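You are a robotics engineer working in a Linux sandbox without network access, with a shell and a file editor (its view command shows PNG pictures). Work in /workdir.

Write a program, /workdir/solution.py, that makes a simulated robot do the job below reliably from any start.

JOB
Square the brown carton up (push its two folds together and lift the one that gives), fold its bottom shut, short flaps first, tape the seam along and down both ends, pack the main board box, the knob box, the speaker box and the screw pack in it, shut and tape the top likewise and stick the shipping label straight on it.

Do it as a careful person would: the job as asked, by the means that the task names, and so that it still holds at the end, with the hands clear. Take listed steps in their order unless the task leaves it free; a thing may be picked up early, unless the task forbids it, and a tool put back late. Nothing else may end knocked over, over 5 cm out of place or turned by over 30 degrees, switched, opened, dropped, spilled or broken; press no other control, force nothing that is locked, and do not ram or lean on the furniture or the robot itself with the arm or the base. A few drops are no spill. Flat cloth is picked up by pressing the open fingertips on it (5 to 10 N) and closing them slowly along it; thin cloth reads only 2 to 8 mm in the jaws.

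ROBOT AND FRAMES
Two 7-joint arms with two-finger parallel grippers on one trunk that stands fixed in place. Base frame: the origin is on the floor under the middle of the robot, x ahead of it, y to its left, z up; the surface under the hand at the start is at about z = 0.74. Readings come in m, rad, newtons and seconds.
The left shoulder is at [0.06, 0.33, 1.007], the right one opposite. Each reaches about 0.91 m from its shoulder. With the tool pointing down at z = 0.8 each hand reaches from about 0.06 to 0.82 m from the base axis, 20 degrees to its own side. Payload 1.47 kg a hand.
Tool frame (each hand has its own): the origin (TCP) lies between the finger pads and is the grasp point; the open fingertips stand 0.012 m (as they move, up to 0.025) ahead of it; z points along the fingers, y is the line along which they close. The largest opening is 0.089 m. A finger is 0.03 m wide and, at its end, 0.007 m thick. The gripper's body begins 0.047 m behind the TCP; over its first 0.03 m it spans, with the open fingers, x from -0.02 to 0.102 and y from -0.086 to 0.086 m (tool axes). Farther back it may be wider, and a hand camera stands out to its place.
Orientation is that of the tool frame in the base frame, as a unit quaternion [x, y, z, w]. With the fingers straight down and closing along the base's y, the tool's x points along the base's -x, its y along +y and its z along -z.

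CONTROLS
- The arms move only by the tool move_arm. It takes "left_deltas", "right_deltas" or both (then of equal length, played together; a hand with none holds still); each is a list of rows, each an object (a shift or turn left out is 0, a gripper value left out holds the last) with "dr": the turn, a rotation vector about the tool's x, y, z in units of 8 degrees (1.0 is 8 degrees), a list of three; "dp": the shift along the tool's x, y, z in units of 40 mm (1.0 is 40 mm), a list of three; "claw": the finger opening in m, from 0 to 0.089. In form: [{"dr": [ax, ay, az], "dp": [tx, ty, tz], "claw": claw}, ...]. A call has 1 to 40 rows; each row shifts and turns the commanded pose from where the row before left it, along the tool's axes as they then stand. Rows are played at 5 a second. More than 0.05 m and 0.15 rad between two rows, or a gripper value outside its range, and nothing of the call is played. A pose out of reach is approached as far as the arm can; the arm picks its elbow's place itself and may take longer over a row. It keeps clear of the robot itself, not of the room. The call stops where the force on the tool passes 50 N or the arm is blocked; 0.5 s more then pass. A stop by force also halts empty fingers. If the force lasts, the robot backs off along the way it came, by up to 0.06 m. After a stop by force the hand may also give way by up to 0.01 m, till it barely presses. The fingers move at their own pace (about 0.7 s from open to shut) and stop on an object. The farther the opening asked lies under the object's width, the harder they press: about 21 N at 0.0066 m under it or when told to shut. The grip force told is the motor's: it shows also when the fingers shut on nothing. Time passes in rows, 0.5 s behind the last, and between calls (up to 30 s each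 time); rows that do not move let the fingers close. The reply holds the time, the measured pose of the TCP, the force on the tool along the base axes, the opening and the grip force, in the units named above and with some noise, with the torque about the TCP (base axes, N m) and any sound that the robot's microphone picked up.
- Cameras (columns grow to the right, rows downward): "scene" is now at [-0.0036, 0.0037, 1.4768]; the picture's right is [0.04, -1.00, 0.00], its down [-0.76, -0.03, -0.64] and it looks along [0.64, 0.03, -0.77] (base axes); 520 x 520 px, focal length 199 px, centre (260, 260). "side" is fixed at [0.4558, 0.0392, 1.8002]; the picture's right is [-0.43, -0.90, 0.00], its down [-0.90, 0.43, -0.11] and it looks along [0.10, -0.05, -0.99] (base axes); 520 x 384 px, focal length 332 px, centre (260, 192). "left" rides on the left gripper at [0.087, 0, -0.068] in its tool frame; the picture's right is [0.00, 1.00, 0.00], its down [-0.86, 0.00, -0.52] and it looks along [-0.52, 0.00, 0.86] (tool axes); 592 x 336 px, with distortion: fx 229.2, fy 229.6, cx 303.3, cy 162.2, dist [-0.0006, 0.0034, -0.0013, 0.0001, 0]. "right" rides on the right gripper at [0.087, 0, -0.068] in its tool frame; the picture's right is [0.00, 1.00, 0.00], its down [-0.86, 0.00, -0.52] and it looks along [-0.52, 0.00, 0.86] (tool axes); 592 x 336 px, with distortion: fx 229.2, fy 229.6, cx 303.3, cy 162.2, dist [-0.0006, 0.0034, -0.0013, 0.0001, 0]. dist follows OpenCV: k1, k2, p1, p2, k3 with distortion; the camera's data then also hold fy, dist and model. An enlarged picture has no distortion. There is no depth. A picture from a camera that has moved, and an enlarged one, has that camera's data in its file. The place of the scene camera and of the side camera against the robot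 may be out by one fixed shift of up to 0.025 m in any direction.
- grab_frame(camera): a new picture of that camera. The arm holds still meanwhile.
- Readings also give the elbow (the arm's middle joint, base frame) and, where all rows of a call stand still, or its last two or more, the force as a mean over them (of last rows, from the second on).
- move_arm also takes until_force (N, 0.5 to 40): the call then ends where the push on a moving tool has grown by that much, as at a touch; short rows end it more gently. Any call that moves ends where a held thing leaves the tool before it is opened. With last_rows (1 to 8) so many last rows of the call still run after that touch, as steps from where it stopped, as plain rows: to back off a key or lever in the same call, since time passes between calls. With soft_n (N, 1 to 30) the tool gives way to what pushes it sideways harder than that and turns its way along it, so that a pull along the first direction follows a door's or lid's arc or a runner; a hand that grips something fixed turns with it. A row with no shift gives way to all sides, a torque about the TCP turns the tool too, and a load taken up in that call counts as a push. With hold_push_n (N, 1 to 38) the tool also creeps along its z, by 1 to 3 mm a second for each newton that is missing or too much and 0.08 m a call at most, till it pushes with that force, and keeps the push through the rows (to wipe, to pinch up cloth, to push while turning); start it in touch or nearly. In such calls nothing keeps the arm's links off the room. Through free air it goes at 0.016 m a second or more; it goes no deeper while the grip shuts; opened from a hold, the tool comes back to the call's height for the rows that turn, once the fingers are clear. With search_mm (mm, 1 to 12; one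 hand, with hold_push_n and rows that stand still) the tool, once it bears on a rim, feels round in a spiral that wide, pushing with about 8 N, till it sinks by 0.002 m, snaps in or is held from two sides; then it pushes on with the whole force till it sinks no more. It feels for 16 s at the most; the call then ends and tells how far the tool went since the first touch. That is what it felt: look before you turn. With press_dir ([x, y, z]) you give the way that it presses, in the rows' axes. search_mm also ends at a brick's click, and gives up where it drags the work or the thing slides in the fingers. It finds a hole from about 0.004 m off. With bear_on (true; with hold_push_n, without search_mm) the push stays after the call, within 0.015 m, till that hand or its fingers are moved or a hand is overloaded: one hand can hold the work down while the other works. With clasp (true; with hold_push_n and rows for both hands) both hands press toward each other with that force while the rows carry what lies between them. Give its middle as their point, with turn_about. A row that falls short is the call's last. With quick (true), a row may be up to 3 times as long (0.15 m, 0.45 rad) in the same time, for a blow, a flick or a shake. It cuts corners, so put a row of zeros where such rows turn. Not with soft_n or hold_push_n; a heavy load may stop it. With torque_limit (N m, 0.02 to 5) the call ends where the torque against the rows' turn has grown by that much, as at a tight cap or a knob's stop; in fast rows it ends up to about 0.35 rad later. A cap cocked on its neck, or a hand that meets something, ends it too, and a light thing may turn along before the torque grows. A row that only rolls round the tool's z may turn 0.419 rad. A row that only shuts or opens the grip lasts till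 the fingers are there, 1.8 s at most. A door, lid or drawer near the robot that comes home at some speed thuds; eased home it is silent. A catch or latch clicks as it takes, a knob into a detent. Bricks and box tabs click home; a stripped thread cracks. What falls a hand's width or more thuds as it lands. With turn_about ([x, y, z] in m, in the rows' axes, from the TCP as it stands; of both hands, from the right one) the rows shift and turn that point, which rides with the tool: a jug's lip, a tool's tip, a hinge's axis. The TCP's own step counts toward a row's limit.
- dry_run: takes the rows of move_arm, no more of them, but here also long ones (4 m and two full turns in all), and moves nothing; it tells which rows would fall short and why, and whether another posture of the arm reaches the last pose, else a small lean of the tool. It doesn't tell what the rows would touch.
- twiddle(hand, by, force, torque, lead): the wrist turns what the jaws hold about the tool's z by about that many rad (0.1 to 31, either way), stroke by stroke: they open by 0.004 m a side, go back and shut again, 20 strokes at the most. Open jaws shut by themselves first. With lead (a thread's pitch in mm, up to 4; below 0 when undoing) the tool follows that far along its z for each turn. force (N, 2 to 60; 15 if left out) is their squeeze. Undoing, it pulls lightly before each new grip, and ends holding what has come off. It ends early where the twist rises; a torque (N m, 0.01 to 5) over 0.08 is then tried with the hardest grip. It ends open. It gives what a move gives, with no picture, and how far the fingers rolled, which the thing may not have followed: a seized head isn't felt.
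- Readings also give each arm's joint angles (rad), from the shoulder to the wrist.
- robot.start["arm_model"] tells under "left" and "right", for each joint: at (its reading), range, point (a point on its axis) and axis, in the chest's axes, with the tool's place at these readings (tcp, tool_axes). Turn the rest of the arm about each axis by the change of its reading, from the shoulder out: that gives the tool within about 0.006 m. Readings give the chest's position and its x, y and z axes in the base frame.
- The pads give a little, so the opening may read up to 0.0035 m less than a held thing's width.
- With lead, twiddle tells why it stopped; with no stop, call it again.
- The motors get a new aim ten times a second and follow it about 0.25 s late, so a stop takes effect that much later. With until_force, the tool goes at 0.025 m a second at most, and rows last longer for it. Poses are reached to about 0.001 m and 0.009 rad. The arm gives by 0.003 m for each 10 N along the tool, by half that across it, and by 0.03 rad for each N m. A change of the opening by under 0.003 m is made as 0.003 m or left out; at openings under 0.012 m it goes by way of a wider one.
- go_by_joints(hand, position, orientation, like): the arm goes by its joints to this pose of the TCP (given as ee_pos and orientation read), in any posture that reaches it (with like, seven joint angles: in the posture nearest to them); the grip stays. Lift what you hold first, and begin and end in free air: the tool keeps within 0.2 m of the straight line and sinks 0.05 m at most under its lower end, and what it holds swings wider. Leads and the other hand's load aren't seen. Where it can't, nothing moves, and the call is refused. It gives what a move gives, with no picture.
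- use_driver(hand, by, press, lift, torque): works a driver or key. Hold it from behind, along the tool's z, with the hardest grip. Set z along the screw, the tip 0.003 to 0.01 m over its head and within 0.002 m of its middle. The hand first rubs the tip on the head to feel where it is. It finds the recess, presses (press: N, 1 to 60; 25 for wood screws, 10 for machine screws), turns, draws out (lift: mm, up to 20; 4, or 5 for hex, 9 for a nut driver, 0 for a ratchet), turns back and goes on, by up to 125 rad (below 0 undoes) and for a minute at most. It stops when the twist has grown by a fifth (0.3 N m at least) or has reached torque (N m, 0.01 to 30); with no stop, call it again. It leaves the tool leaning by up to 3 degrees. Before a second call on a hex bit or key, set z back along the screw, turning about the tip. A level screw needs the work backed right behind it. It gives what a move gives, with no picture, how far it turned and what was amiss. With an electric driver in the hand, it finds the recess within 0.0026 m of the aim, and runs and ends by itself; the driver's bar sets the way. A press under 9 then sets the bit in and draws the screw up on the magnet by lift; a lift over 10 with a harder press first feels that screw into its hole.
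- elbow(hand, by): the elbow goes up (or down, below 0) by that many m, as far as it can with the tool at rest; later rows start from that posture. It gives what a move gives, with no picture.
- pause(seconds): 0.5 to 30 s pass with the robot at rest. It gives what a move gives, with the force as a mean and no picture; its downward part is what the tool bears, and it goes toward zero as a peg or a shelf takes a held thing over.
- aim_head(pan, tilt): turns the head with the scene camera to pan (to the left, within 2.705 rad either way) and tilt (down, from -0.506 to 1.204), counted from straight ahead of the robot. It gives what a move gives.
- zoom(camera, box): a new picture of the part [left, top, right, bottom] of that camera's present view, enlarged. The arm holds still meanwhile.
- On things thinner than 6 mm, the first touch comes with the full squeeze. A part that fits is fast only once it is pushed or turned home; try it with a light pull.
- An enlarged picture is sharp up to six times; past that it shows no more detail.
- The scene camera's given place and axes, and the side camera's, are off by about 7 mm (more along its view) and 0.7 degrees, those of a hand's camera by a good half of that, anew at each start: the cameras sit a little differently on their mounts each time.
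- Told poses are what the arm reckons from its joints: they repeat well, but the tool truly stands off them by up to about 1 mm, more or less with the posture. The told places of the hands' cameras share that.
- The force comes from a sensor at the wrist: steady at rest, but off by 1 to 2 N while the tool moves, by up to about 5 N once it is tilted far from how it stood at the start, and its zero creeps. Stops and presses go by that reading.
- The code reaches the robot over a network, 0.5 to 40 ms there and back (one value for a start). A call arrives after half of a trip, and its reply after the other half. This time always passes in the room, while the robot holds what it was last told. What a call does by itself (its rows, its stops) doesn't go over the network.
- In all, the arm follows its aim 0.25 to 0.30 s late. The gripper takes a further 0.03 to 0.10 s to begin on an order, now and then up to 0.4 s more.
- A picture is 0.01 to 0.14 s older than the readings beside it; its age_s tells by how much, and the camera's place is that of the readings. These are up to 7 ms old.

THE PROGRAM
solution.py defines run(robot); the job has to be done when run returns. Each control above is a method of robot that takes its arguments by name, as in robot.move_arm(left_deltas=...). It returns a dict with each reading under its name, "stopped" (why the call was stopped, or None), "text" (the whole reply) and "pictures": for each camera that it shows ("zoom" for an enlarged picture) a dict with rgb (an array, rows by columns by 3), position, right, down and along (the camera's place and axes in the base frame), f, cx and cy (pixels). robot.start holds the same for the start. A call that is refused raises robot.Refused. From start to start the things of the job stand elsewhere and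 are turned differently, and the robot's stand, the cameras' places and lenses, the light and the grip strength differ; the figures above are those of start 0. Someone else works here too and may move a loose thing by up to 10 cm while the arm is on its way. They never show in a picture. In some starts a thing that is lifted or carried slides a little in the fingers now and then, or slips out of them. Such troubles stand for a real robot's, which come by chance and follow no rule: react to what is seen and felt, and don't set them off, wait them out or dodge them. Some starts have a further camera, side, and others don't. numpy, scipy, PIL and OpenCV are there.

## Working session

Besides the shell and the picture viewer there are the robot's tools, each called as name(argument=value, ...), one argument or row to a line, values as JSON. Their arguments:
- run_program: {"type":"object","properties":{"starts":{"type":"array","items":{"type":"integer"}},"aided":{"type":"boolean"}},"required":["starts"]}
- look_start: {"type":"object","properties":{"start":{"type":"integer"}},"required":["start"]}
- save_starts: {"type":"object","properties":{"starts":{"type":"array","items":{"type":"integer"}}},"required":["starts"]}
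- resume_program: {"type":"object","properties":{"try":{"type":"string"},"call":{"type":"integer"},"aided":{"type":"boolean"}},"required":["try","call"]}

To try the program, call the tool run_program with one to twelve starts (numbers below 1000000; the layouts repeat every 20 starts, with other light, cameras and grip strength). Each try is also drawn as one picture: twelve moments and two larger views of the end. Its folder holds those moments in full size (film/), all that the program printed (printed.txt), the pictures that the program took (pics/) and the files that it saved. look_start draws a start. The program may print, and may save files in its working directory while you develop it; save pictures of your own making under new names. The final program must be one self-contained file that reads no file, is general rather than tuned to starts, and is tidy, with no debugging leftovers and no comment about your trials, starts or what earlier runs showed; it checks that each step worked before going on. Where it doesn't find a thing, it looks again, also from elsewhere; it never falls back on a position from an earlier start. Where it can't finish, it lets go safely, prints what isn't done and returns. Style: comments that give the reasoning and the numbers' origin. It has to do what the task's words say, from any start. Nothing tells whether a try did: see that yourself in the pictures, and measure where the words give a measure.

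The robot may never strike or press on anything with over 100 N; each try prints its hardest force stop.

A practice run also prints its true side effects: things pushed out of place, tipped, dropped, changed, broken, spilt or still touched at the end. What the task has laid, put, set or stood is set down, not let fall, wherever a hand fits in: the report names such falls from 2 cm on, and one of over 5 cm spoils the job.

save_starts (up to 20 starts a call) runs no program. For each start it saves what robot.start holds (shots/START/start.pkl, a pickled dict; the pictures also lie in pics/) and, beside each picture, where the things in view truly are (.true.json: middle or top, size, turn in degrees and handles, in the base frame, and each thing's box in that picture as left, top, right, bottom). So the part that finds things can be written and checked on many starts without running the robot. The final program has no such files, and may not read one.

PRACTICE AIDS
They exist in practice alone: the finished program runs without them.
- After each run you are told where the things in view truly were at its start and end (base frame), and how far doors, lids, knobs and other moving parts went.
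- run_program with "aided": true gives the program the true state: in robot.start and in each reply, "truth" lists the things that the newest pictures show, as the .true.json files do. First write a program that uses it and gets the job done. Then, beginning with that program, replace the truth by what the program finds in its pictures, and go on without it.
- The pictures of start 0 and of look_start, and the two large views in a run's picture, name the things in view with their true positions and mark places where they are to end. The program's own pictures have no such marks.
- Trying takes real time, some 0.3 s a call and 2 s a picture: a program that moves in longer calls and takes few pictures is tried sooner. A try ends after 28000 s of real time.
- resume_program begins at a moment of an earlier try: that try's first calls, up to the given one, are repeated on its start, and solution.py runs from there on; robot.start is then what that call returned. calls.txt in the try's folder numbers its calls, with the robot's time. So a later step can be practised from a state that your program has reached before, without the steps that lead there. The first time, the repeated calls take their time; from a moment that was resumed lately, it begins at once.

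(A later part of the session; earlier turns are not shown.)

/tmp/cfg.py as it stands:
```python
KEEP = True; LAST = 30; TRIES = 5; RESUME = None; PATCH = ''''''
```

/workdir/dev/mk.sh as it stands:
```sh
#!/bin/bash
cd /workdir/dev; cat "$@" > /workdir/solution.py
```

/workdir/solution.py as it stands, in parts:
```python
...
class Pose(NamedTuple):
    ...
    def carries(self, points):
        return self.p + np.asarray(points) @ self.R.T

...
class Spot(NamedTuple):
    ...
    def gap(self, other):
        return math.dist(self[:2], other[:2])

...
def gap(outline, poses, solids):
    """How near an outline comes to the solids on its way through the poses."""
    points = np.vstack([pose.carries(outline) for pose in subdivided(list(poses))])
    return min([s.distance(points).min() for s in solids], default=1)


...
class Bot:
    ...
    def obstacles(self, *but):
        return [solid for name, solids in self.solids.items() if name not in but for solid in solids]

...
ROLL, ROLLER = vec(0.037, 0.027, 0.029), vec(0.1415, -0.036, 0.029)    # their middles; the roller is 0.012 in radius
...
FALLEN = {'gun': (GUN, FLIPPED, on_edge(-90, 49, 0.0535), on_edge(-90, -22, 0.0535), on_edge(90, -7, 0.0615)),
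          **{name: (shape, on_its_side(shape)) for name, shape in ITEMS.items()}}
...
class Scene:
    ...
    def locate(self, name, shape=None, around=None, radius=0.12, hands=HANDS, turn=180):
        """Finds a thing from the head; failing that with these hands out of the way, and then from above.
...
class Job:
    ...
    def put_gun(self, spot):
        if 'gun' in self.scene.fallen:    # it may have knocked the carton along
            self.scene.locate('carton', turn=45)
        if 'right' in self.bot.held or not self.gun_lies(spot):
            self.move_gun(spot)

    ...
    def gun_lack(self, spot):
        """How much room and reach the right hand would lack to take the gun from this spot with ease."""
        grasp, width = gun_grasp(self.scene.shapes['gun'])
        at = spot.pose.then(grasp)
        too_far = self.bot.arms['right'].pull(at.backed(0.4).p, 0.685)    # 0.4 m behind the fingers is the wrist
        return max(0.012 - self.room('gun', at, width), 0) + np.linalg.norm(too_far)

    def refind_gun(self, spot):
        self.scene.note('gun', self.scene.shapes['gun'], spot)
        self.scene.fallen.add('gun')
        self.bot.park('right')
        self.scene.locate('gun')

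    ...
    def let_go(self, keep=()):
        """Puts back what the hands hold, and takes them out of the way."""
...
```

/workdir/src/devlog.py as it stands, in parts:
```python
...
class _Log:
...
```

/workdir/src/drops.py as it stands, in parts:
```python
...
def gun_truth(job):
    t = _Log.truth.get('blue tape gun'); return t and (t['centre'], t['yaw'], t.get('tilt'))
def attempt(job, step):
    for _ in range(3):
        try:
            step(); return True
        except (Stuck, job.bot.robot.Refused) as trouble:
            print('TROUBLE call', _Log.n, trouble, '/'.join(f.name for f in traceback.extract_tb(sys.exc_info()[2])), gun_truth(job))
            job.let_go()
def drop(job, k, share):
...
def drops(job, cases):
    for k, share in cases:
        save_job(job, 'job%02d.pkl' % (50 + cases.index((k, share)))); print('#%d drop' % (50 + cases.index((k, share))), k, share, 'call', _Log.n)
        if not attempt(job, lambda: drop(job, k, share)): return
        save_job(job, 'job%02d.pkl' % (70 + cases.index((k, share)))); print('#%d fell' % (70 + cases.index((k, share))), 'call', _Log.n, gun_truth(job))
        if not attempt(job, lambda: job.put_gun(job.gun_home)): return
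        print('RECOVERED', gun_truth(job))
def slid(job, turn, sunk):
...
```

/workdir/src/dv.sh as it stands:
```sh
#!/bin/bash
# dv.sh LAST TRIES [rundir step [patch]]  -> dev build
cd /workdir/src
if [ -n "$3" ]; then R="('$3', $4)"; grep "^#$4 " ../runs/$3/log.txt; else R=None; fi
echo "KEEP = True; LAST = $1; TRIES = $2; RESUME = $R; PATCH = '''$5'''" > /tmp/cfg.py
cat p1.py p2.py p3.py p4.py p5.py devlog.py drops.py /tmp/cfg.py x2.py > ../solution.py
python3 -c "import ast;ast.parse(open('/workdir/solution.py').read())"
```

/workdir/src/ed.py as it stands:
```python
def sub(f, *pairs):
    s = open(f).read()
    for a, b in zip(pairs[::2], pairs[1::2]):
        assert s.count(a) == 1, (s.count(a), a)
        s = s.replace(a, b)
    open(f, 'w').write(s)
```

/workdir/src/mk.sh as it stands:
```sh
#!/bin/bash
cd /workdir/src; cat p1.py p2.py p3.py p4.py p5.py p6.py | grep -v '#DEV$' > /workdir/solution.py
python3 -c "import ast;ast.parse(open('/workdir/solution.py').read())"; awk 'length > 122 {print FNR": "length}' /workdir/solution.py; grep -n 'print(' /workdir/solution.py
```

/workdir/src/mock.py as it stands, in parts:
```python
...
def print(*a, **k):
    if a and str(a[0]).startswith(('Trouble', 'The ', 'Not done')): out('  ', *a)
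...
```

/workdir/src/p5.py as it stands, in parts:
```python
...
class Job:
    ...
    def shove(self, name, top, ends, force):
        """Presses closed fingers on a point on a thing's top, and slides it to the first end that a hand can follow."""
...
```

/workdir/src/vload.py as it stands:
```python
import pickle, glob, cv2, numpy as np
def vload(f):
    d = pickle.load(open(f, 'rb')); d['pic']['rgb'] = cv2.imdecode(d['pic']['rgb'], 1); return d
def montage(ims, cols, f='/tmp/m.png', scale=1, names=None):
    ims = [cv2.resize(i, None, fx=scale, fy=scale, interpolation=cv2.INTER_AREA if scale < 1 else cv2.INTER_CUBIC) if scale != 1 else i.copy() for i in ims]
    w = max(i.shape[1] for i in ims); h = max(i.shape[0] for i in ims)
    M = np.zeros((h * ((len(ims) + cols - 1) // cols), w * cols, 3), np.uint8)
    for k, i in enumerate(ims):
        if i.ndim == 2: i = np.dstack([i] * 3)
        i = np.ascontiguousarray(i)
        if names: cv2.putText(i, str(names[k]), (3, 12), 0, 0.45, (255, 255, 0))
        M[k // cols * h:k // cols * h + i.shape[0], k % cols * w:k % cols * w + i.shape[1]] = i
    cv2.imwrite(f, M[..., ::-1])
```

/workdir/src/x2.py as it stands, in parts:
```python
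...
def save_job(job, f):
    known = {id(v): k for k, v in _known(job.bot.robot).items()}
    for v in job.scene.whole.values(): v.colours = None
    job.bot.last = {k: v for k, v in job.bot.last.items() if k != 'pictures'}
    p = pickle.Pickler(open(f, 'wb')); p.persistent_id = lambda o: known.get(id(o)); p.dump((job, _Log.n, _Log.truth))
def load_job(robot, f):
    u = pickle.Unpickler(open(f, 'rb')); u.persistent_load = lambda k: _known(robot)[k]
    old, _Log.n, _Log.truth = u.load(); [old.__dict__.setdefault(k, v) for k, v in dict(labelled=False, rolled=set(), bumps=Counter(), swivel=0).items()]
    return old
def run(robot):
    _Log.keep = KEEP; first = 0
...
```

```bash
cd /workdir/src; cat /tmp/d1.txt | tail -14 | cut -c1-170; cat >> drops.py <<'E'
def hemmed(job, cases):
    bot, scene = job.bot, job.scene
    for i, (k, share) in enumerate(cases):
        save_job(job, 'job%02d.pkl' % (50 + i)); print('#%d drop' % (50 + i), k, share, 'call', _Log.n)
        if not attempt(job, lambda: drop(job, k, share)): return
        save_job(job, 'job%02d.pkl' % (70 + i)); print('#%d fell' % (70 + i), 'call', _Log.n, gun_truth(job))
        scene.locate('carton', turn=45); scene.locate('gun')
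        shape, spot = scene.shapes['gun'], scene.spots['gun']
        print('LIES', FALLEN['gun'].index(shape), np.round(spot, 3), 'lack %.3f' % job.gun_lack(spot), 'carton', np.round(scene.spots['carton'], 3))
        if job.gun_lack(spot) <= 0.012:
            pts = np.vstack([shape.corners] + [np.linspace(shape.parts[0][0], shape.parts[0][-1], 8)])
            d = next((d for d in np.arange(0, 0.25, 0.003) if gap(pts, [spot._replace(y=spot.y + d).pose], bot.obstacles('gun')) < 0.004), 0)
            top = np.append(shape.rest.carries(ROLL)[:2], shape.bulk[0][:, 2].max())
            if d > 0.01:
                try: job.refind_gun(job.shove('gun', top, [spot._replace(y=spot.y + d)], 10))
                except Stuck as e: print('could not hem', e); job.let_go()
                shape, spot = scene.shapes['gun'], scene.spots['gun']
                print('HEMMED', _Log.n, d, FALLEN['gun'].index(shape), np.round(spot, 3), 'lack %.3f' % job.gun_lack(spot), gun_truth(job))
        save_job(job, 'job%02d.pkl' % (80 + i)); print('#%d ready' % (80 + i), 'call', _Log.n)
        if not attempt(job, lambda: job.put_gun(job.gun_home)): return
        print('RECOVERED', _Log.n, gun_truth(job))
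E
./dv.sh 30 5 070_start91 8 'pass' >/dev/null; sed -i 's/RESUME = (.070_start91., 8)/RESUME = ("070_start91", 8)/' ../solution.py; ./dv.sh 8 3 070_start91 8 'hemmed(job, [(2, .6), (1, .9), (3, .2)])'
```

```text
  fall 4 [ 0.182 -0.19  63.139] gap 0.021 height 0.098
     ok 6
   The carton is packed, taped and labelled.
   load right leaflet 0.003 move_gun:320/take:257/lift:273
   hand-hand 0.008 move_gun:324/turn_gun_over:415
   hand right gun -0.014 move_gun:316/drag_gun:387
   sim 514 s, 217 calls, 16 jumps, 0 spins, cpu 93
== layout 11
  fall 1 [  0.095  -0.142 -11.932] gap 0.003 height 0.187
   drawn gun right [ 0.   -0.12  0.  ] 0
     ok 14
  fall 2 [ 0.202 -0.117 56.272] gap 0.002 height 0.098
     ok 13
  fall 2 [  0.242  -0.21  196.93 ] gap 0.014 height 0.187
#8 tape the bottom: call 188 t=390 cpu=87
```

```bash
pgrep -af mock; tail -12 /tmp/d1.txt | cut -c1-170
```

```text
17979 timeout 560 python3 mock.py -d 8 11
   The carton is packed, taped and labelled.
   load right leaflet 0.003 move_gun:320/take:257/lift:273
   hand-hand 0.008 move_gun:324/turn_gun_over:415
   hand right gun -0.014 move_gun:316/drag_gun:387
   sim 514 s, 217 calls, 16 jumps, 0 spins, cpu 93
== layout 11
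  fall 1 [  0.095  -0.142 -11.932] gap 0.003 height 0.187
   drawn gun right [ 0.   -0.12  0.  ] 0
     ok 14
  fall 2 [ 0.202 -0.117 56.272] gap 0.002 height 0.098
     ok 13
  fall 2 [  0.242  -0.21  196.93 ] gap 0.014 height 0.187
```

resume_program(
  try="070_start91",
  call=188,
  aided=true,
)

```text
start 91: the program ran to its end; ended at 391 s after 2 calls; force stops 0; side effects: none; picture: runs/072_start91/film.png
truly, at the start (base frame, m): brown carton middle [0.467, -0.184, 0.742], turned -81.0 degrees; main board box middle [0.401, 0.021, 0.753], turned -3.0 degrees; brown carton inside top [0.426, -0.19, 0.833], turned -81.0 degrees; knob box middle [0.482, 0.156, 0.754], turned -1.0 degrees; speaker box middle [0.378, 0.182, 0.755], turned -172.0 degrees; screw pack middle [0.698, -0.109, 0.756], turned 134.0 degrees; shipping label middle [0.587, 0.092, 0.815], turned -59.0 degrees; brown carton back wall middle [0.495, -0.361, 0.752], turned to 178.0 degrees (shut 90.0, open 0.0); brown carton back bottom flap middle [0.402, -0.376, 0.752], turned to 0.0 degrees (shut 90.0, open 0.0); brown carton back top flap middle [0.588, -0.347, 0.752], turned to 0.0 degrees (shut 90.0, open 0.0); brown carton front bottom flap middle [0.375, -0.198, 0.742], turned to 0.0 degrees (shut 90.0, open 0.0); brown carton left wall middle [0.464, -0.159, 0.749], turned to 2.0 degrees (shut 90.0, open 0.0); brown carton left bottom flap middle [0.375, -0.173, 0.749], turned to 0.0 degrees (shut 90.0, open 0.0); brown carton front top flap middle [0.56, -0.169, 0.742], turned to 0.0 degrees (shut 90.0, open 0.0); brown carton left top flap middle [0.552, -0.145, 0.749], turned to 0.0 degrees (shut 90.0, open 0.0); label feeder middle [0.609,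 0.105, 0.777], turned -59.0 degrees
truly, at the end (base frame, m): brown carton middle [0.501, -0.294, 0.879], turned 1.0 degrees; main board box middle [0.5, 0.261, 0.753], turned 90.0 degrees; brown carton inside top [0.499, -0.202, 0.921], turned 1.0 degrees; knob box middle [0.482, 0.156, 0.754], turned -1.0 degrees; speaker box middle [0.378, 0.182, 0.755], turned -172.0 degrees; screw pack middle [0.381, 0.262, 0.756], turned -161.0 degrees; shipping label middle [0.587, 0.092, 0.815], turned -59.0 degrees; brown carton back bottom flap middle [0.499, -0.146, 0.955], turned to 52.8 degrees (shut 90.0, open 0.0); brown carton front bottom flap middle [0.5, -0.258, 0.955], turned to 51.9 degrees (shut 90.0, open 0.0); brown carton left bottom flap middle [0.428, -0.203, 0.925], turned to 87.9 degrees (shut 90.0, open 0.0); brown carton right bottom flap middle [0.571, -0.2, 0.925], turned to 88.0 degrees (shut 90.0, open 0.0); brown carton back wall middle [0.499, -0.11, 0.879], turned to 90.5 degrees (shut 90.0, open 0.0); brown carton left wall middle [0.383, -0.204, 0.879], turned to 89.5 degrees (shut 90.0, open 0.0); brown carton back top flap middle [0.499, -0.111, 0.785], turned to 1.1 degrees (shut 90.0, open 0.0); brown carton front top flap middle [0.501, -0.293, 0.785], turned to 0.9 degrees (shut 90.0, open 0.0); brown carton left top flap middle [0.383, -0.204, 0.789], turned to -0.0 degrees (shut 90.0, open 0.0)
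truly, parts that move: brown carton back wall turns from 90 (shut) to 0 (open) degrees: 178 at the start, 45 to 178 on the way, 90.5 at the end; brown carton back bottom flap turns from 90 (shut) to 0 (open) degrees: 0 at the start, -0.3 to 90.3 on the way, 52.8 at the end; brown carton back top flap turns from 90 (shut) to 0 (open) degrees: 0 at the start, -2 to 1.1 on the way, 1.1 at the end; brown carton front bottom flap turns from 90 (shut) to 0 (open) degrees: 0 at the start, 0 to 90.3 on the way, 51.9 at the end; brown carton left wall turns from 90 (shut) to 0 (open) degrees: 2 at the start, 2 to 135 on the way, 89.5 at the end; brown carton left bottom flap turns from 90 (shut) to 0 (open) degrees: 0 at the start, 0 to 111.6 on the way, 87.9 at the end; brown carton front top flap turns from 90 (shut) to 0 (open) degrees: 0 at the start, 0 to 4 on the way, 0.9 at the end; brown carton left top flap turns from 90 (shut) to 0 (open) degrees: 0 at the start, 0 to 0 on the way, -0 at the end
```

```bash
cd /workdir; cut -c1-260 runs/072_start91/log.txt | tail -20; tail -12 /tmp/d1.txt | cut -c1-170
```

```text
  File "solution.py", line 2199, in <lambda>
    if not attempt(job, lambda: drop(job, k, share)): return
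                                ~~~~^^^^^^^^^^^^^^^
  File "solution.py", line 2118, in drop
    job.take('right', 'gun', GUN_GRASP, HANDLE)
    ~~~~~~~~^^^^^^^^^^^^^^^^^^^^^^^^^^^^^^^^^^^
  File "solution.py", line 1230, in take
    bot.reach(hand, spot.pose.then(grasp).backed(0.13), spot.pose.then(grasp), *way)
    ~~~~~~~~~^^^^^^^^^^^^^^^^^^^^^^^^^^^^^^^^^^^^^^^^^^^^^^^^^^^^^^^^^^^^^^^^^^^^^^^
  File "solution.py", line 489, in reach
    now, goal, home, least = self.pose(hand), path[0], PARK[hand], self.plan(hand, list(path))[1][0]
                                                                   ~~~~~~~~~^^^^^^^^^^^^^^^^^^
  File "solution.py", line 432, in plan
    strains = self.strain(hand, starts, subdivided(path))
  File "solution.py", line 414, in strain
    other = np.empty((0, 3)) if self.right_of_way else self.other_arm(hand)
                                ^^^^^^^^^^^^^^^^^
AttributeError: 'Bot' object has no attribute 'right_of_way'

END call 190 t=390 cpu=1 ([0.501, -0.294, 0.879], 1.0, 90) bbf=52.8 btf=1.1 bw=90.5 fbf=51.9 ftf=0.9 lbf=87.9 ltf=-0.0 lw=89.5
     FAILED a move ended early: right hand out of reach @move_gun:324/turn_gun_over:425
    joints right [-0.8  0.2  1.7  2.   2.1  0.5  0.8] [-0.3  0.5 -0.3  1.4  0.1  1.3 -0.8] let_go:442/set_down:280
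     ok 11
  fall 3 [ 0.153 -0.209 99.682] gap 0.020 height 0.187
     ok 7
  fall 2 [ 0.134 -0.181 74.983] gap 0.006 height 0.098
     ok 14
   The carton is packed, taped and labelled.
   hand-hand 0.008 move_gun:324/turn_gun_over:415
   hand right gun -0.014 move_gun:316/drag_gun:386
   strain right -2.530 move_gun:320/take:250
   sim 630 s, 268 calls, 19 jumps, 0 spins, cpu 101
```

```bash
cd /workdir/src; python3 - <<'E'
import ed
ed.sub('x2.py',"    return old\n","    old.bot.__dict__.setdefault('right_of_way', False)\n    return old\n")
E
./dv.sh 8 3 070_start91 8 'hemmed(job, [(2, .6), (1, .9), (3, .2)])'
```

```text
#8 tape the bottom: call 188 t=390 cpu=87
```

resume_program(
  try="070_start91",
  call=188,
  aided=true,
)

```text
start 91: the program ran to its end; ended at 452 s after 32 calls; force stops 0; side effects: none; picture: runs/073_start91/film.png
truly, at the start (base frame, m): brown carton middle [0.467, -0.184, 0.742], turned -81.0 degrees; main board box middle [0.401, 0.021, 0.753], turned -3.0 degrees; brown carton inside top [0.426, -0.19, 0.833], turned -81.0 degrees; knob box middle [0.482, 0.156, 0.754], turned -1.0 degrees; speaker box middle [0.378, 0.182, 0.755], turned -172.0 degrees; screw pack middle [0.698, -0.109, 0.756], turned 134.0 degrees; shipping label middle [0.587, 0.092, 0.815], turned -59.0 degrees; brown carton back wall middle [0.495, -0.361, 0.752], turned to 178.0 degrees (shut 90.0, open 0.0); brown carton back bottom flap middle [0.402, -0.376, 0.752], turned to 0.0 degrees (shut 90.0, open 0.0); brown carton back top flap middle [0.588, -0.347, 0.752], turned to 0.0 degrees (shut 90.0, open 0.0); brown carton front bottom flap middle [0.375, -0.198, 0.742], turned to 0.0 degrees (shut 90.0, open 0.0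); brown carton left wall middle [0.464, -0.159, 0.749], turned to 2.0 degrees (shut 90.0, open 0.0); brown carton left bottom flap middle [0.375, -0.173, 0.749], turned to 0.0 degrees (shut 90.0, open 0.0); brown carton front top flap middle [0.56, -0.169, 0.742], turned to 0.0 degrees (shut 90.0, open 0.0); brown carton left top flap middle [0.552, -0.145, 0.749], turned to 0.0 degrees (shut 90.0, open 0.0); label feeder middle [0.609, 0.105, 0.777], turned -59.0 degrees
truly, at the end (base frame, m): brown carton middle [0.501, -0.294, 0.879], turned 1.0 degrees; main board box middle [0.5, 0.261, 0.753], turned 90.0 degrees; brown carton inside top [0.499, -0.202, 0.921], turned 1.0 degrees; knob box middle [0.482, 0.156, 0.754], turned -1.0 degrees; speaker box middle [0.378, 0.182, 0.755], turned -172.0 degrees; screw pack middle [0.381, 0.262, 0.756], turned -161.0 degrees; shipping label middle [0.587, 0.092, 0.815], turned -59.0 degrees; brown carton front bottom flap middle [0.5, -0.258, 0.955], turned to 51.9 degrees (shut 90.0, open 0.0); brown carton left bottom flap middle [0.428, -0.203, 0.925], turned to 87.9 degrees (shut 90.0, open 0.0); brown carton left wall middle [0.383, -0.204, 0.879], turned to 89.5 degrees (shut 90.0, open 0.0); brown carton back bottom flap middle [0.499, -0.146, 0.955], turned to 52.8 degrees (shut 90.0, open 0.0); brown carton right bottom flap middle [0.571, -0.2, 0.925], turned to 88.0 degrees (shut 90.0, open 0.0); brown carton front top flap middle [0.501, -0.293, 0.785], turned to 0.9 degrees (shut 90.0, open 0.0); brown carton left top flap middle [0.383, -0.204, 0.789], turned to -0.0 degrees (shut 90.0, open 0.0); brown carton right wall middle [0.616, -0.2, 0.879], turned to 89.5 degrees (shut 90.0, open 0.0)
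truly, parts that move: brown carton back wall turns from 90 (shut) to 0 (open) degrees: 178 at the start, 90.5 to 178 on the way, 90.5 at the end; brown carton back bottom flap turns from 90 (shut) to 0 (open) degrees: 0 at the start, 0 to 52.8 on the way, 52.8 at the end; brown carton back top flap turns from 90 (shut) to 0 (open) degrees: 0 at the start, 0 to 1.1 on the way, 1.1 at the end; brown carton front bottom flap turns from 90 (shut) to 0 (open) degrees: 0 at the start, 0 to 51.9 on the way, 51.9 at the end; brown carton left wall turns from 90 (shut) to 0 (open) degrees: 2 at the start, 2 to 89.5 on the way, 89.5 at the end; brown carton left bottom flap turns from 90 (shut) to 0 (open) degrees: 0 at the start, 0 to 87.9 on the way, 87.9 at the end; brown carton front top flap turns from 90 (shut) to 0 (open) degrees: 0 at the start, 0 to 0.9 on the way, 0.9 at the end; brown carton left top flap turns from 90 (shut) to 0 (open) degrees: 0 at the start, 0 to 0 on the way, -0 at the end
```

```bash
cd /workdir; cut -c1-260 runs/073_start91/log.txt | tail -30
```

```text
#50 drop 2 0.6 call 188
  look 189 carton scene [  0.498  -0.204 180.511] 0.93 err -1.4 -2.4 -0.5 ([0.501, -0.294, 0.879], 1.0, 90) bbf=52.8 btf=1.1 bw=90.5 fbf=51.9 ftf=0.9 lbf=87.9 ltf=-0.0 lw=89.5 rbf=88.0
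  look 190 gun scene [ 0.623 -0.592 15.04 ] 0.97  
   joints 191 right [-1.2  0.7  1.   1.6 -0.6  1.2 -0.4] t=394
  look 195 gun right [ 0.624 -0.589 14.846] 0.84 err -2.2 -0.9 -0.2 
    held 199 gun [ 2.3 17.2 28.4] tilt 0 0 yaw 0
    held 200 gun [-0.8 17.3 25.9] tilt 90 90 yaw -1
   !! call 201 move_arm ['heard: thud']
   joints 207 left [ 0.  -0.5 -0.3  2.1 -0.2  1.5 -0.3] t=422
   joints 211 right [-0.3 -0.5 -0.1  2.1 -0.1  1.5 -0.4] t=428
#70 fell call 213 None
  look 214 carton scene [  0.497  -0.204 180.492] 0.94 err -1.6 -2.4 -0.5 ([0.501, -0.294, 0.879], 1.0, 90) bbf=52.8 fbf=51.9 ftf=0.9 lbf=87.9 ltf=-0.0 lw=89.5 rbf=88.0
  look 215 gun scene [   0.726   -0.477 -175.239] 0.65  
  look 219 gun right [   0.726   -0.477 -174.701] 0.43 err 2.2 -38.6 0.3 
Traceback (most recent call last):
  File "solution.py", line 2237, in run
    try: exec(PATCH, dict(globals(), job=job, robot=robot))
         ~~~~^^^^^^^^^^^^^^^^^^^^^^^^^^^^^^^^^^^^^^^^^^^^^^
  File "<string>", line 1, in <module>
  File "solution.py", line 2203, in hemmed
    print('LIES', FALLEN['gun'].index(shape), np.round(spot, 3), 'lack %.3f' % job.gun_lack(spot), 'carton', np.round(scene.spots['carton'], 3))
                  ~~~~~~~~~~~~~~~~~~~^^^^^^^
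ValueError: The truth value of an array with more than one element is ambiguous. Use a.any() or a.all()

END call 220 t=452 cpu=18 ([0.501, -0.294, 0.879], 1.0, 90) bbf=52.8 fbf=51.9 ftf=0.9 lbf=87.9 ltf=-0.0 lw=89.5 rbf=88.0 rw=89.5
```

```bash
cd /workdir/src; sed -i "s/FALLEN\['gun'\].index(shape)/[s is shape for s in FALLEN['gun']].index(True)/" drops.py; python3 - <<'E'
import ed
ed.sub('drops.py',"def hemmed(job, cases):","def hemmed(job, cases, fell=False):",
"        if not attempt(job, lambda: drop(job, k, share)): return\n        save_job(job, 'job%02d.pkl' % (70 + i))","        if not (fell and i == 0) and not attempt(job, lambda: drop(job, k, share)): return\n        save_job(job, 'job%02d.pkl' % (70 + i))")
E
./dv.sh 8 3 070_start91 8 'hemmed(job, [(2, .6), (1, .9), (3, .2)])'; grep -n "FALLEN\b" p3.py | head; grep -n "def on_edge" -A22 p3.py
```

```text
#8 tape the bottom: call 188 t=390 cpu=87
87:FALLEN = {'gun': (GUN, FLIPPED, on_edge(-90, 49, 0.0535), on_edge(-90, -22, 0.0535), on_edge(90, -7, 0.0615)),
80:def on_edge(roll, pitch, height):
81-    """The gun with its roll upright, and the roll's middle so high over the origin."""
82-    rest = placing(ROLL, Z * height, rot(Y, pitch) @ rot(X, roll))
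83-    return Shape(BLUE, (rest.carries(GUN.parts[0]),), 360, bulk=tuple(map(rest.carries, GUN.bulk)), rest=rest)
84-
85-
86-# The ways in which a thing may lie after a fall. On edge, the gun rests on any two of its roll, roller and handle.
87-FALLEN = {'gun': (GUN, FLIPPED, on_edge(-90, 49, 0.0535), on_edge(-90, -22, 0.0535), on_edge(90, -7, 0.0615)),
88-          **{name: (shape, on_its_side(shape)) for name, shape in ITEMS.items()}}
89-
90-# The label lies on the feeder and stands out over its front; x points from its front to its back.
91-LABEL = Shape(PAPER, (box(0.057, 0.046, (0.075,)),), 360, bulk=(box((-0.033, 0.085), 0.06, (0, 0.075)),), ground=DARK)
92-
93-# The leaflet leans back from its lower edge. Only its lower part is seen against the table.
94-SLOPE = 0.51
95-LEAFLET = Shape(WHITE, (np.vstack([box((SLOPE * z,), 0.21, (z,)) for z in (0, 0.118)]),), 360,
96-                vague=(np.vstack([box((SLOPE * z,), 0.21, (z,)) for z in (0.108, 0.265)]),
97-                       box((0.01, 0.193), 0.21, (0, 0.003))),
98-                bulk=(np.vstack([box((SLOPE * z, SLOPE * z + 0.1), 0.21, (z,)) for z in (0, 0.265)]),), slope=SLOPE)
99-
100-# The carton's x runs along its long walls. LONG and WIDE are half its outside, WALL is its height.
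101-LONG, WIDE, WALL, FLAP = 0.119, 0.0935, 0.096, 0.092
102-END = WALL / 2 + FLAP
```

resume_program(
  try="070_start91",
  call=188,
  aided=true,
)

```text
start 91: the program ran to its end; ended at 1755 s after 480 calls; force stops 0; side effects: none; picture: runs/074_start91/film.png
truly, at the start (base frame, m): brown carton middle [0.467, -0.184, 0.742], turned -81.0 degrees; main board box middle [0.401, 0.021, 0.753], turned -3.0 degrees; brown carton inside top [0.426, -0.19, 0.833], turned -81.0 degrees; knob box middle [0.482, 0.156, 0.754], turned -1.0 degrees; speaker box middle [0.378, 0.182, 0.755], turned -172.0 degrees; screw pack middle [0.698, -0.109, 0.756], turned 134.0 degrees; shipping label middle [0.587, 0.092, 0.815], turned -59.0 degrees; brown carton back wall middle [0.495, -0.361, 0.752], turned to 178.0 degrees (shut 90.0, open 0.0); brown carton back bottom flap middle [0.402, -0.376, 0.752], turned to 0.0 degrees (shut 90.0, open 0.0); brown carton back top flap middle [0.588, -0.347, 0.752], turned to 0.0 degrees (shut 90.0, open 0.0); brown carton front bottom flap middle [0.375, -0.198, 0.742], turned to 0.0 degrees (shut 90.0, open 0.0); brown carton left wall middle [0.464, -0.159, 0.749], turned to 2.0 degrees (shut 90.0, open 0.0); brown carton left bottom flap middle [0.375, -0.173, 0.749], turned to 0.0 degrees (shut 90.0, open 0.0); brown carton front top flap middle [0.56, -0.169, 0.742], turned to 0.0 degrees (shut 90.0, open 0.0); brown carton left top flap middle [0.552, -0.145, 0.749], turned to 0.0 degrees (shut 90.0, open 0.0); label feeder middle [0.609, 0.105, 0.777], turned -59.0 degrees
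truly, at the end (base frame, m): brown carton middle [0.411, -0.265, 0.879], turned -15.0 degrees; main board box middle [0.5, 0.261, 0.753], turned 90.0 degrees; brown carton inside top [0.434, -0.177, 0.921], turned -15.0 degrees; knob box middle [0.482, 0.156, 0.754], turned -1.0 degrees; speaker box middle [0.378, 0.182, 0.755], turned -172.0 degrees; screw pack middle [0.381, 0.262, 0.756], turned -161.0 degrees; shipping label middle [0.587, 0.092, 0.815], turned -59.0 degrees; brown carton front bottom flap middle [0.42, -0.231, 0.955], turned to 51.9 degrees (shut 90.0, open 0.0); brown carton right bottom flap middle [0.504, -0.194, 0.925], turned to 88.0 degrees (shut 90.0, open 0.0); brown carton left bottom flap middle [0.366, -0.159, 0.925], turned to 87.9 degrees (shut 90.0, open 0.0); brown carton front top flap middle [0.411, -0.265, 0.785], turned to 0.9 degrees (shut 90.0, open 0.0); brown carton back bottom flap middle [0.449, -0.123, 0.955], turned to 52.8 degrees (shut 90.0, open 0.0); brown carton right wall middle [0.548, -0.206, 0.879], turned to 89.5 degrees (shut 90.0, open 0.0); brown carton left wall middle [0.322, -0.147, 0.879], turned to 89.5 degrees (shut 90.0, open 0.0)
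truly, parts that move: brown carton back wall turns from 90 (shut) to 0 (open) degrees: 178 at the start, 90.5 to 178 on the way, 90.5 at the end; brown carton back bottom flap turns from 90 (shut) to 0 (open) degrees: 0 at the start, 0 to 52.8 on the way, 52.8 at the end; brown carton back top flap turns from 90 (shut) to 0 (open) degrees: 0 at the start, 0 to 1.1 on the way, 1 at the end; brown carton front bottom flap turns from 90 (shut) to 0 (open) degrees: 0 at the start, 0 to 51.9 on the way, 51.9 at the end; brown carton left wall turns from 90 (shut) to 0 (open) degrees: 2 at the start, 2 to 89.5 on the way, 89.5 at the end; brown carton left bottom flap turns from 90 (shut) to 0 (open) degrees: 0 at the start, 0 to 87.9 on the way, 87.9 at the end; brown carton front top flap turns from 90 (shut) to 0 (open) degrees: 0 at the start, 0 to 0.9 on the way, 0.9 at the end; brown carton left top flap turns from 90 (shut) to 0 (open) degrees: 0 at the start, 0 to 0 on the way, -0 at the end
```

```bash
cd /workdir; grep -E "^(#|LIES|HEMMED|RECOV|TROUBLE|shove|drag|could|END|Trace)|!!" runs/074_start91/log.txt | cut -c1-230
```

```text
#50 drop 2 0.6 call 188
#70 fell call 213 ([0.677, -0.418, 0.767], 171.0, 176)
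LIES 1 [  0.674  -0.44  171.537] lack 0.000 carton [  0.497  -0.204 180.486]
shove gun right [0.    0.054 0.   ] 0 90
HEMMED 234 0.054 1 [  0.681  -0.394 171.226] lack 0.000 None
#80 ready call 234
RECOVERED 291 ([0.624, -0.573, 0.769], 15.0, 0)
#51 drop 1 0.9 call 291
   !! call 304 move_arm ['heard: thud']
#71 fell call 313 ([0.628, -0.411, 0.789], 177.0, 90)
LIES 3 [  0.589  -0.413 176.633] lack 0.012 carton [  0.497  -0.204 180.506]
could not hem the gun cannot be got at
HEMMED 327 0.075 3 [  0.589  -0.413 176.633] lack 0.012 ([0.628, -0.411, 0.789], 177.0, 90)
#81 ready call 327
drag [  0.594  -0.411 175.703] [  0.534  -0.515 175.703] 0.0 Pose(p=array([-0.1047,  0.    ,  0.0503]), R=array([[-1., -0.,  0.],
RECOVERED 379 ([0.62, -0.577, 0.769], 15.0, 0)
#52 drop 3 0.2 call 379
   !! call 392 move_arm ['heard: thud']
#72 fell call 401 None
LIES 4 [  0.712  -0.346 168.031] lack 0.019 carton [  0.432  -0.178 164.694]
#82 ready call 413
shove gun right [-0.104 -0.06   0.   ] 0 0
shove gun right [-0.06  -0.104  0.   ] 0 0
shove gun right [-0.06  -0.104  0.   ] 0 0
shove gun right [-0.06  -0.104  0.   ] 0 0
shove gun right [-0.06  -0.104  0.   ] 0 0
TROUBLE call 494 the gun cannot be taken attempt/<lambda>/put_gun/move_gun/expect None
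shove gun right [-0.104 -0.06   0.   ] 0 0
shove gun right [-0.06  -0.104  0.   ] 0 0
shove gun right [-0.06  -0.104  0.   ] 0 0
shove gun right [-0.06  -0.104  0.   ] 0 0
shove gun right [-0.06  -0.104  0.   ] 0 0
TROUBLE call 579 the gun cannot be taken attempt/<lambda>/put_gun/move_gun/expect None
shove gun right [-0.104 -0.06   0.   ] 0 0
shove gun right [-0.06  -0.104  0.   ] 0 0
shove gun right [-0.06  -0.104  0.   ] 0 0
shove gun right [-0.06  -0.104  0.   ] 0 0
shove gun right [-0.06  -0.104  0.   ] 0 0
TROUBLE call 664 the gun cannot be taken attempt/<lambda>/put_gun/move_gun/expect None
END call 668 t=1755 cpu=583 ([0.411, -0.265, 0.879], -15.0, 90) bbf=52.8 fbf=51.9 ftf=0.9 lbf=87.9 lw=89.5 rbf=88.0 rw=89.5
```

```bash
cd /workdir; awk '/^#72/,/^TROUBLE call 494/' runs/074_start91/log.txt | cut -c1-200 | head -60; cat src/rp.sh; src/rp.sh 074_start91 413 428 | cut -c1-260
```

```text
#72 fell call 401 None
  look 402 carton scene [  0.432  -0.178 164.694] 0.88 err -2.2 -1.2 -0.3 ([0.411, -0.265, 0.879], -15.0, 90) bbf=52.8 fbf=51.9 ftf=0.9 lbf=87.9 lw=89.5 rbf=88.0
  look 403 gun scene [  0.742  -0.349 169.075] 0.85  
   joints 404 right [-0.8  0.4  0.8  1.9 -0.6  0.5  0.4] t=885
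  look 407 gun right NONE 0.51  
   joints 408 right [-0.1 -0.5 -0.3  2.1 -0.1  1.5 -0.3] t=899
  look 412 gun right [  0.712  -0.346 168.031] 0.87  
LIES 4 [  0.712  -0.346 168.031] lack 0.019 carton [  0.432  -0.178 164.694]
#82 ready call 413
  look 414 gun scene [  0.741  -0.349 169.299] 0.73  
shove gun right [-0.104 -0.06   0.   ] 0 0
  look 420 gun scene [  0.742  -0.349 169.186] 0.72  
  look 424 gun right NONE 0.51  
  look 429 gun right [  0.713  -0.346 167.938] 0.87  
shove gun right [-0.06  -0.104  0.   ] 0 0
  look 436 gun scene [  0.742  -0.349 169.16 ] 0.72  
  look 440 gun right NONE 0.51  
  look 445 gun right [  0.713  -0.347 168.558] 0.87  
shove gun right [-0.06  -0.104  0.   ] 0 0
  look 452 gun scene [  0.742  -0.349 169.166] 0.70  
  look 456 gun right NONE 0.52  
  look 461 gun right [  0.713  -0.346 168.034] 0.87  
shove gun right [-0.06  -0.104  0.   ] 0 0
  look 468 gun scene [  0.742  -0.349 169.178] 0.72  
  look 472 gun right NONE 0.52  
  look 477 gun right [  0.713  -0.346 168.093] 0.87  
shove gun right [-0.06  -0.104  0.   ] 0 0
  look 484 gun scene [  0.742  -0.349 169.175] 0.72  
  look 488 gun right NONE 0.52  
  look 493 gun right [  0.713  -0.346 167.506] 0.87  
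TROUBLE call 494 the gun cannot be taken attempt/<lambda>/put_gun/move_gun/expect None
#!/bin/bash
# rp.sh RUN A B : replies from call A to B
awk -v a=$2 -v b=$3 '$2 ~ /^t=/ {p=($1>=a && $1<=b)} p' /workdir/runs/$1/replies.txt | sed -E 's/ aim \[[^]]*\]//; s/ torqu=\[[^]]*\]//; s/ conta=\[[^]]*\] mean/ mean/' | cut -c1-${4:-200}
413 t=913.9 park/reach/transit/move {} 
    right ee_po=[0.3602, -0.4802, 1.1014] conta=[-0.5, -1.0, -1.2] gripp=0.0887 joint=[-0.077, -0.504, -0.283, 2.108, -0.136, 1.515, -0.321] g=0.1
415 t=923.5 shove/reach/transit/move {} 
    right ee_po=[0.7412, -0.3489, 0.9765] conta=[-0.4, -0.8, -1.1] gripp=0.0887 joint=[0.012, 0.934, -0.124, 0.62, 0.103, 1.6, -0.054] g=0.1
416 t=925.5 move_gun/drag_gun/shove/move {} 
    right ee_po=[0.7413, -0.3494, 0.8993] mean =[-0.51, -0.39, -1.56] gripp=0.0 joint=[0.04, 0.852, -0.127, 0.99, 0.094, 1.306, -0.072] g=18.7
417 t=927.8 drag_gun/shove/touch {'until_force': 3} 
    right ee_po=[0.7417, -0.3495, 0.8666] conta=[-1.0, -0.5, -1.3] gripp=0.0 joint=[0.042, 0.871, -0.124, 1.049, 0.096, 1.227, -0.073] g=18.8
418 t=929.9 drag_gun/shove/leave/move {} 
    right ee_po=[0.7409, -0.3493, 0.9655] conta=[-0.8, -0.6, -1.5] gripp=0.0 joint=[0.023, 0.878, -0.12, 0.75, 0.089, 1.515, -0.063] g=18.9
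419 t=933.6 park/reach/transit/move {} 
    right ee_po=[0.3616, -0.4798, 1.1004] conta=[-0.9, -0.5, -1.2] gripp=0.0 joint=[-0.065, -0.499, -0.291, 2.105, -0.138, 1.517, -0.319] g=19.0
421 t=948.5 overlook/reach/transit/move {} 
    right ee_po=[0.7014, -0.35, 0.9592] conta=[-0.3, -1.5, -1.5] gripp=0.0 joint=[0.105, 0.272, -0.141, 1.944, 0.084, 0.386, -0.054] g=18.5
422 t=951.2 refind_gun/locate/overlook/grip {} 
    right ee_po=[0.7013, -0.3501, 0.9584] mean =[-0.39, -1.28, -1.53] gripp=0.0887 joint=[0.105, 0.274, -0.141, 1.946, 0.084, 0.382, -0.054] g=0.1
423 t=952.2 locate/look/look/view_of/view {'seconds': 0.5} 
    left ee_po=[0.36, 0.48, 1.1] mean =[-0.28, 0.32, 0.24] gripp=0.0596 joint=[-0.002, -0.513, -0.337, 2.107, -0.164, 1.524, -0.288] g=0.0
    right ee_po=[0.7013, -0.3501, 0.9584] mean =[-0.42, -1.28, -1.54] gripp=0.0887 joint=[0.105, 0.274, -0.141, 1.946, 0.084, 0.382, -0.054] g=0.1
425 t=964.0 park/reach/transit/move {} 
    right ee_po=[0.3605, -0.4804, 1.0998] conta=[-0.6, -0.7, -1.5] gripp=0.0887 joint=[-0.086, -0.501, -0.276, 2.11, -0.136, 1.513, -0.326] g=0.1
426 t=966.6 overlook/reach/transit/move {} 
    right ee_po=[0.414, -0.1671, 1.0789] conta=[-0.4, -1.4, -1.0] gripp=0.0887 joint=[0.262, -0.728, 0.138, 2.543, 0.157, 0.784, -0.119] g=0.0
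427 t=967.8 refind_gun/locate/overlook/grip {} 
    right ee_po=[0.414, -0.1673, 1.0789] mean =[-0.47, -1.36, -1.22] gripp=0.0887 joint=[0.264, -0.728, 0.138, 2.543, 0.159, 0.784, -0.12] g=0.0
428 t=968.8 locate/look/look/view_of/view {'seconds': 0.5} 
    left ee_po=[0.36, 0.4799, 1.1] mean =[-0.03, 0.43, 0.09] gripp=0.0596 joint=[-0.002, -0.513, -0.337, 2.107, -0.164, 1.524, -0.288] g=0.0
    right ee_po=[0.414, -0.1673, 1.0789] mean =[-0.49, -1.36, -1.23] gripp=0.0887 joint=[0.264, -0.728, 0.138, 2.543, 0.159, 0.784, -0.12] g=0.0
```

View /workdir/runs/074_start91/film.png

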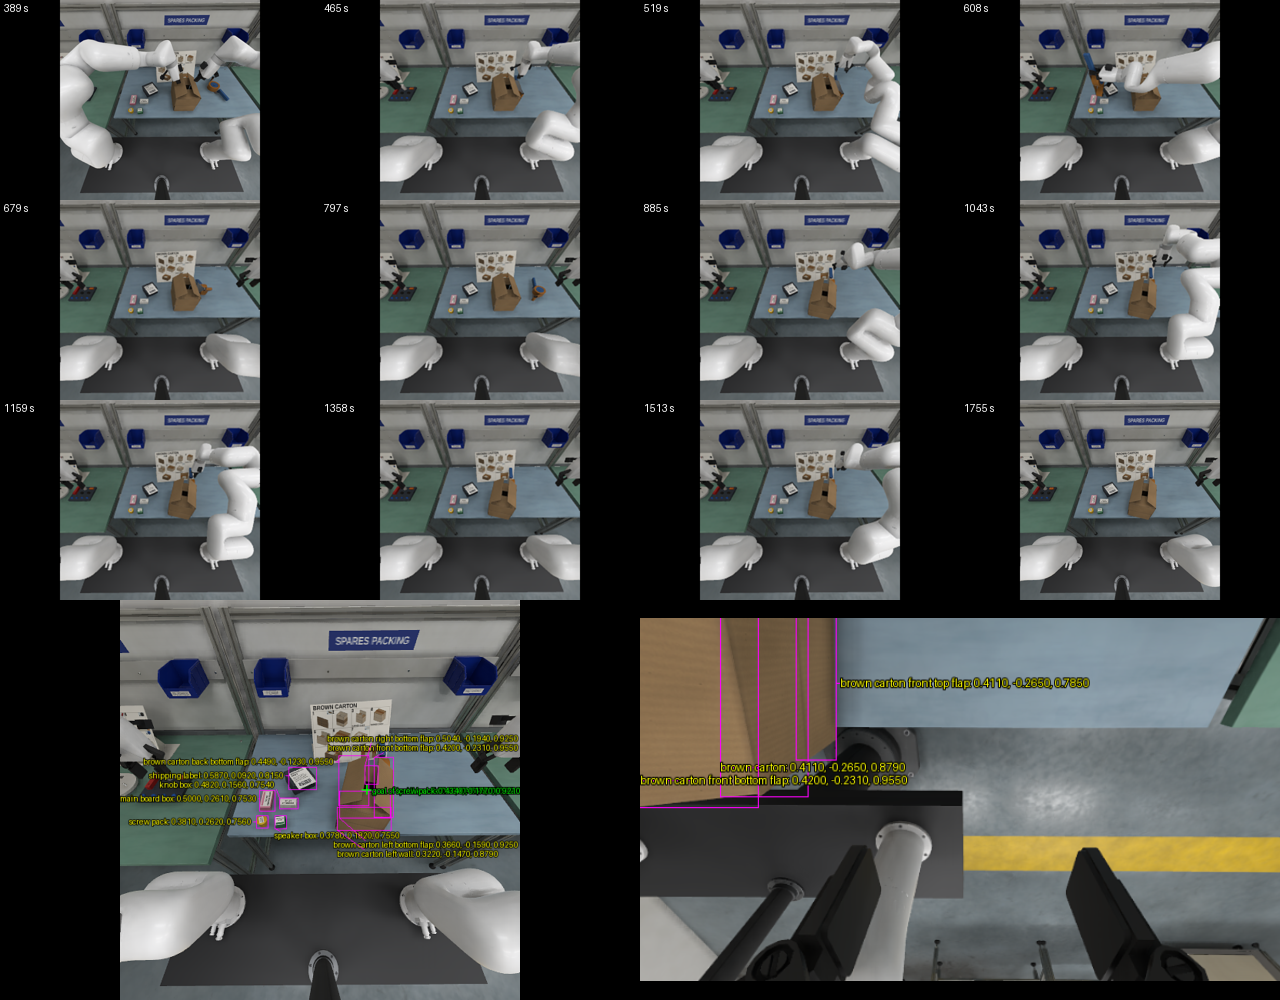

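```bash
cd /workdir; cat src/sh.py | head -30; ls runs/074_start91 | head -20; ls runs/074_start91/pics | sed -n 1,200p | grep -E "^(21[5-9]|22[0-9])" | head
```

```text
# sh.py run cols scale n n n ... : montage of saved zooms
import sys
from vload import *
run = sorted(glob.glob('/workdir/runs/%s*' % sys.argv[1]))[0]
ns = [int(a) for a in sys.argv[4:]]
montage([vload('%s/v%03d.pkl' % (run, n))['pic']['rgb'] for n in ns], int(sys.argv[2]), scale=float(sys.argv[3]), names=ns)
calls.txt
film
film.png
job50.pkl
job51.pkl
job52.pkl
job70.pkl
job71.pkl
job72.pkl
job80.pkl
job81.pkl
job82.pkl
job99.pkl
log.txt
pics
printed.txt
replies.txt
solution.py
v189.pkl
v190.pkl
222_zoom.json
222_zoom.png
223_zoom.json
223_zoom.png
228_zoom.json
228_zoom.png
```

```bash
cd /workdir/src; python3 sh.py 074_start91 3 0.8 403 407 412 414 424 429
```

```text
(no output)
```

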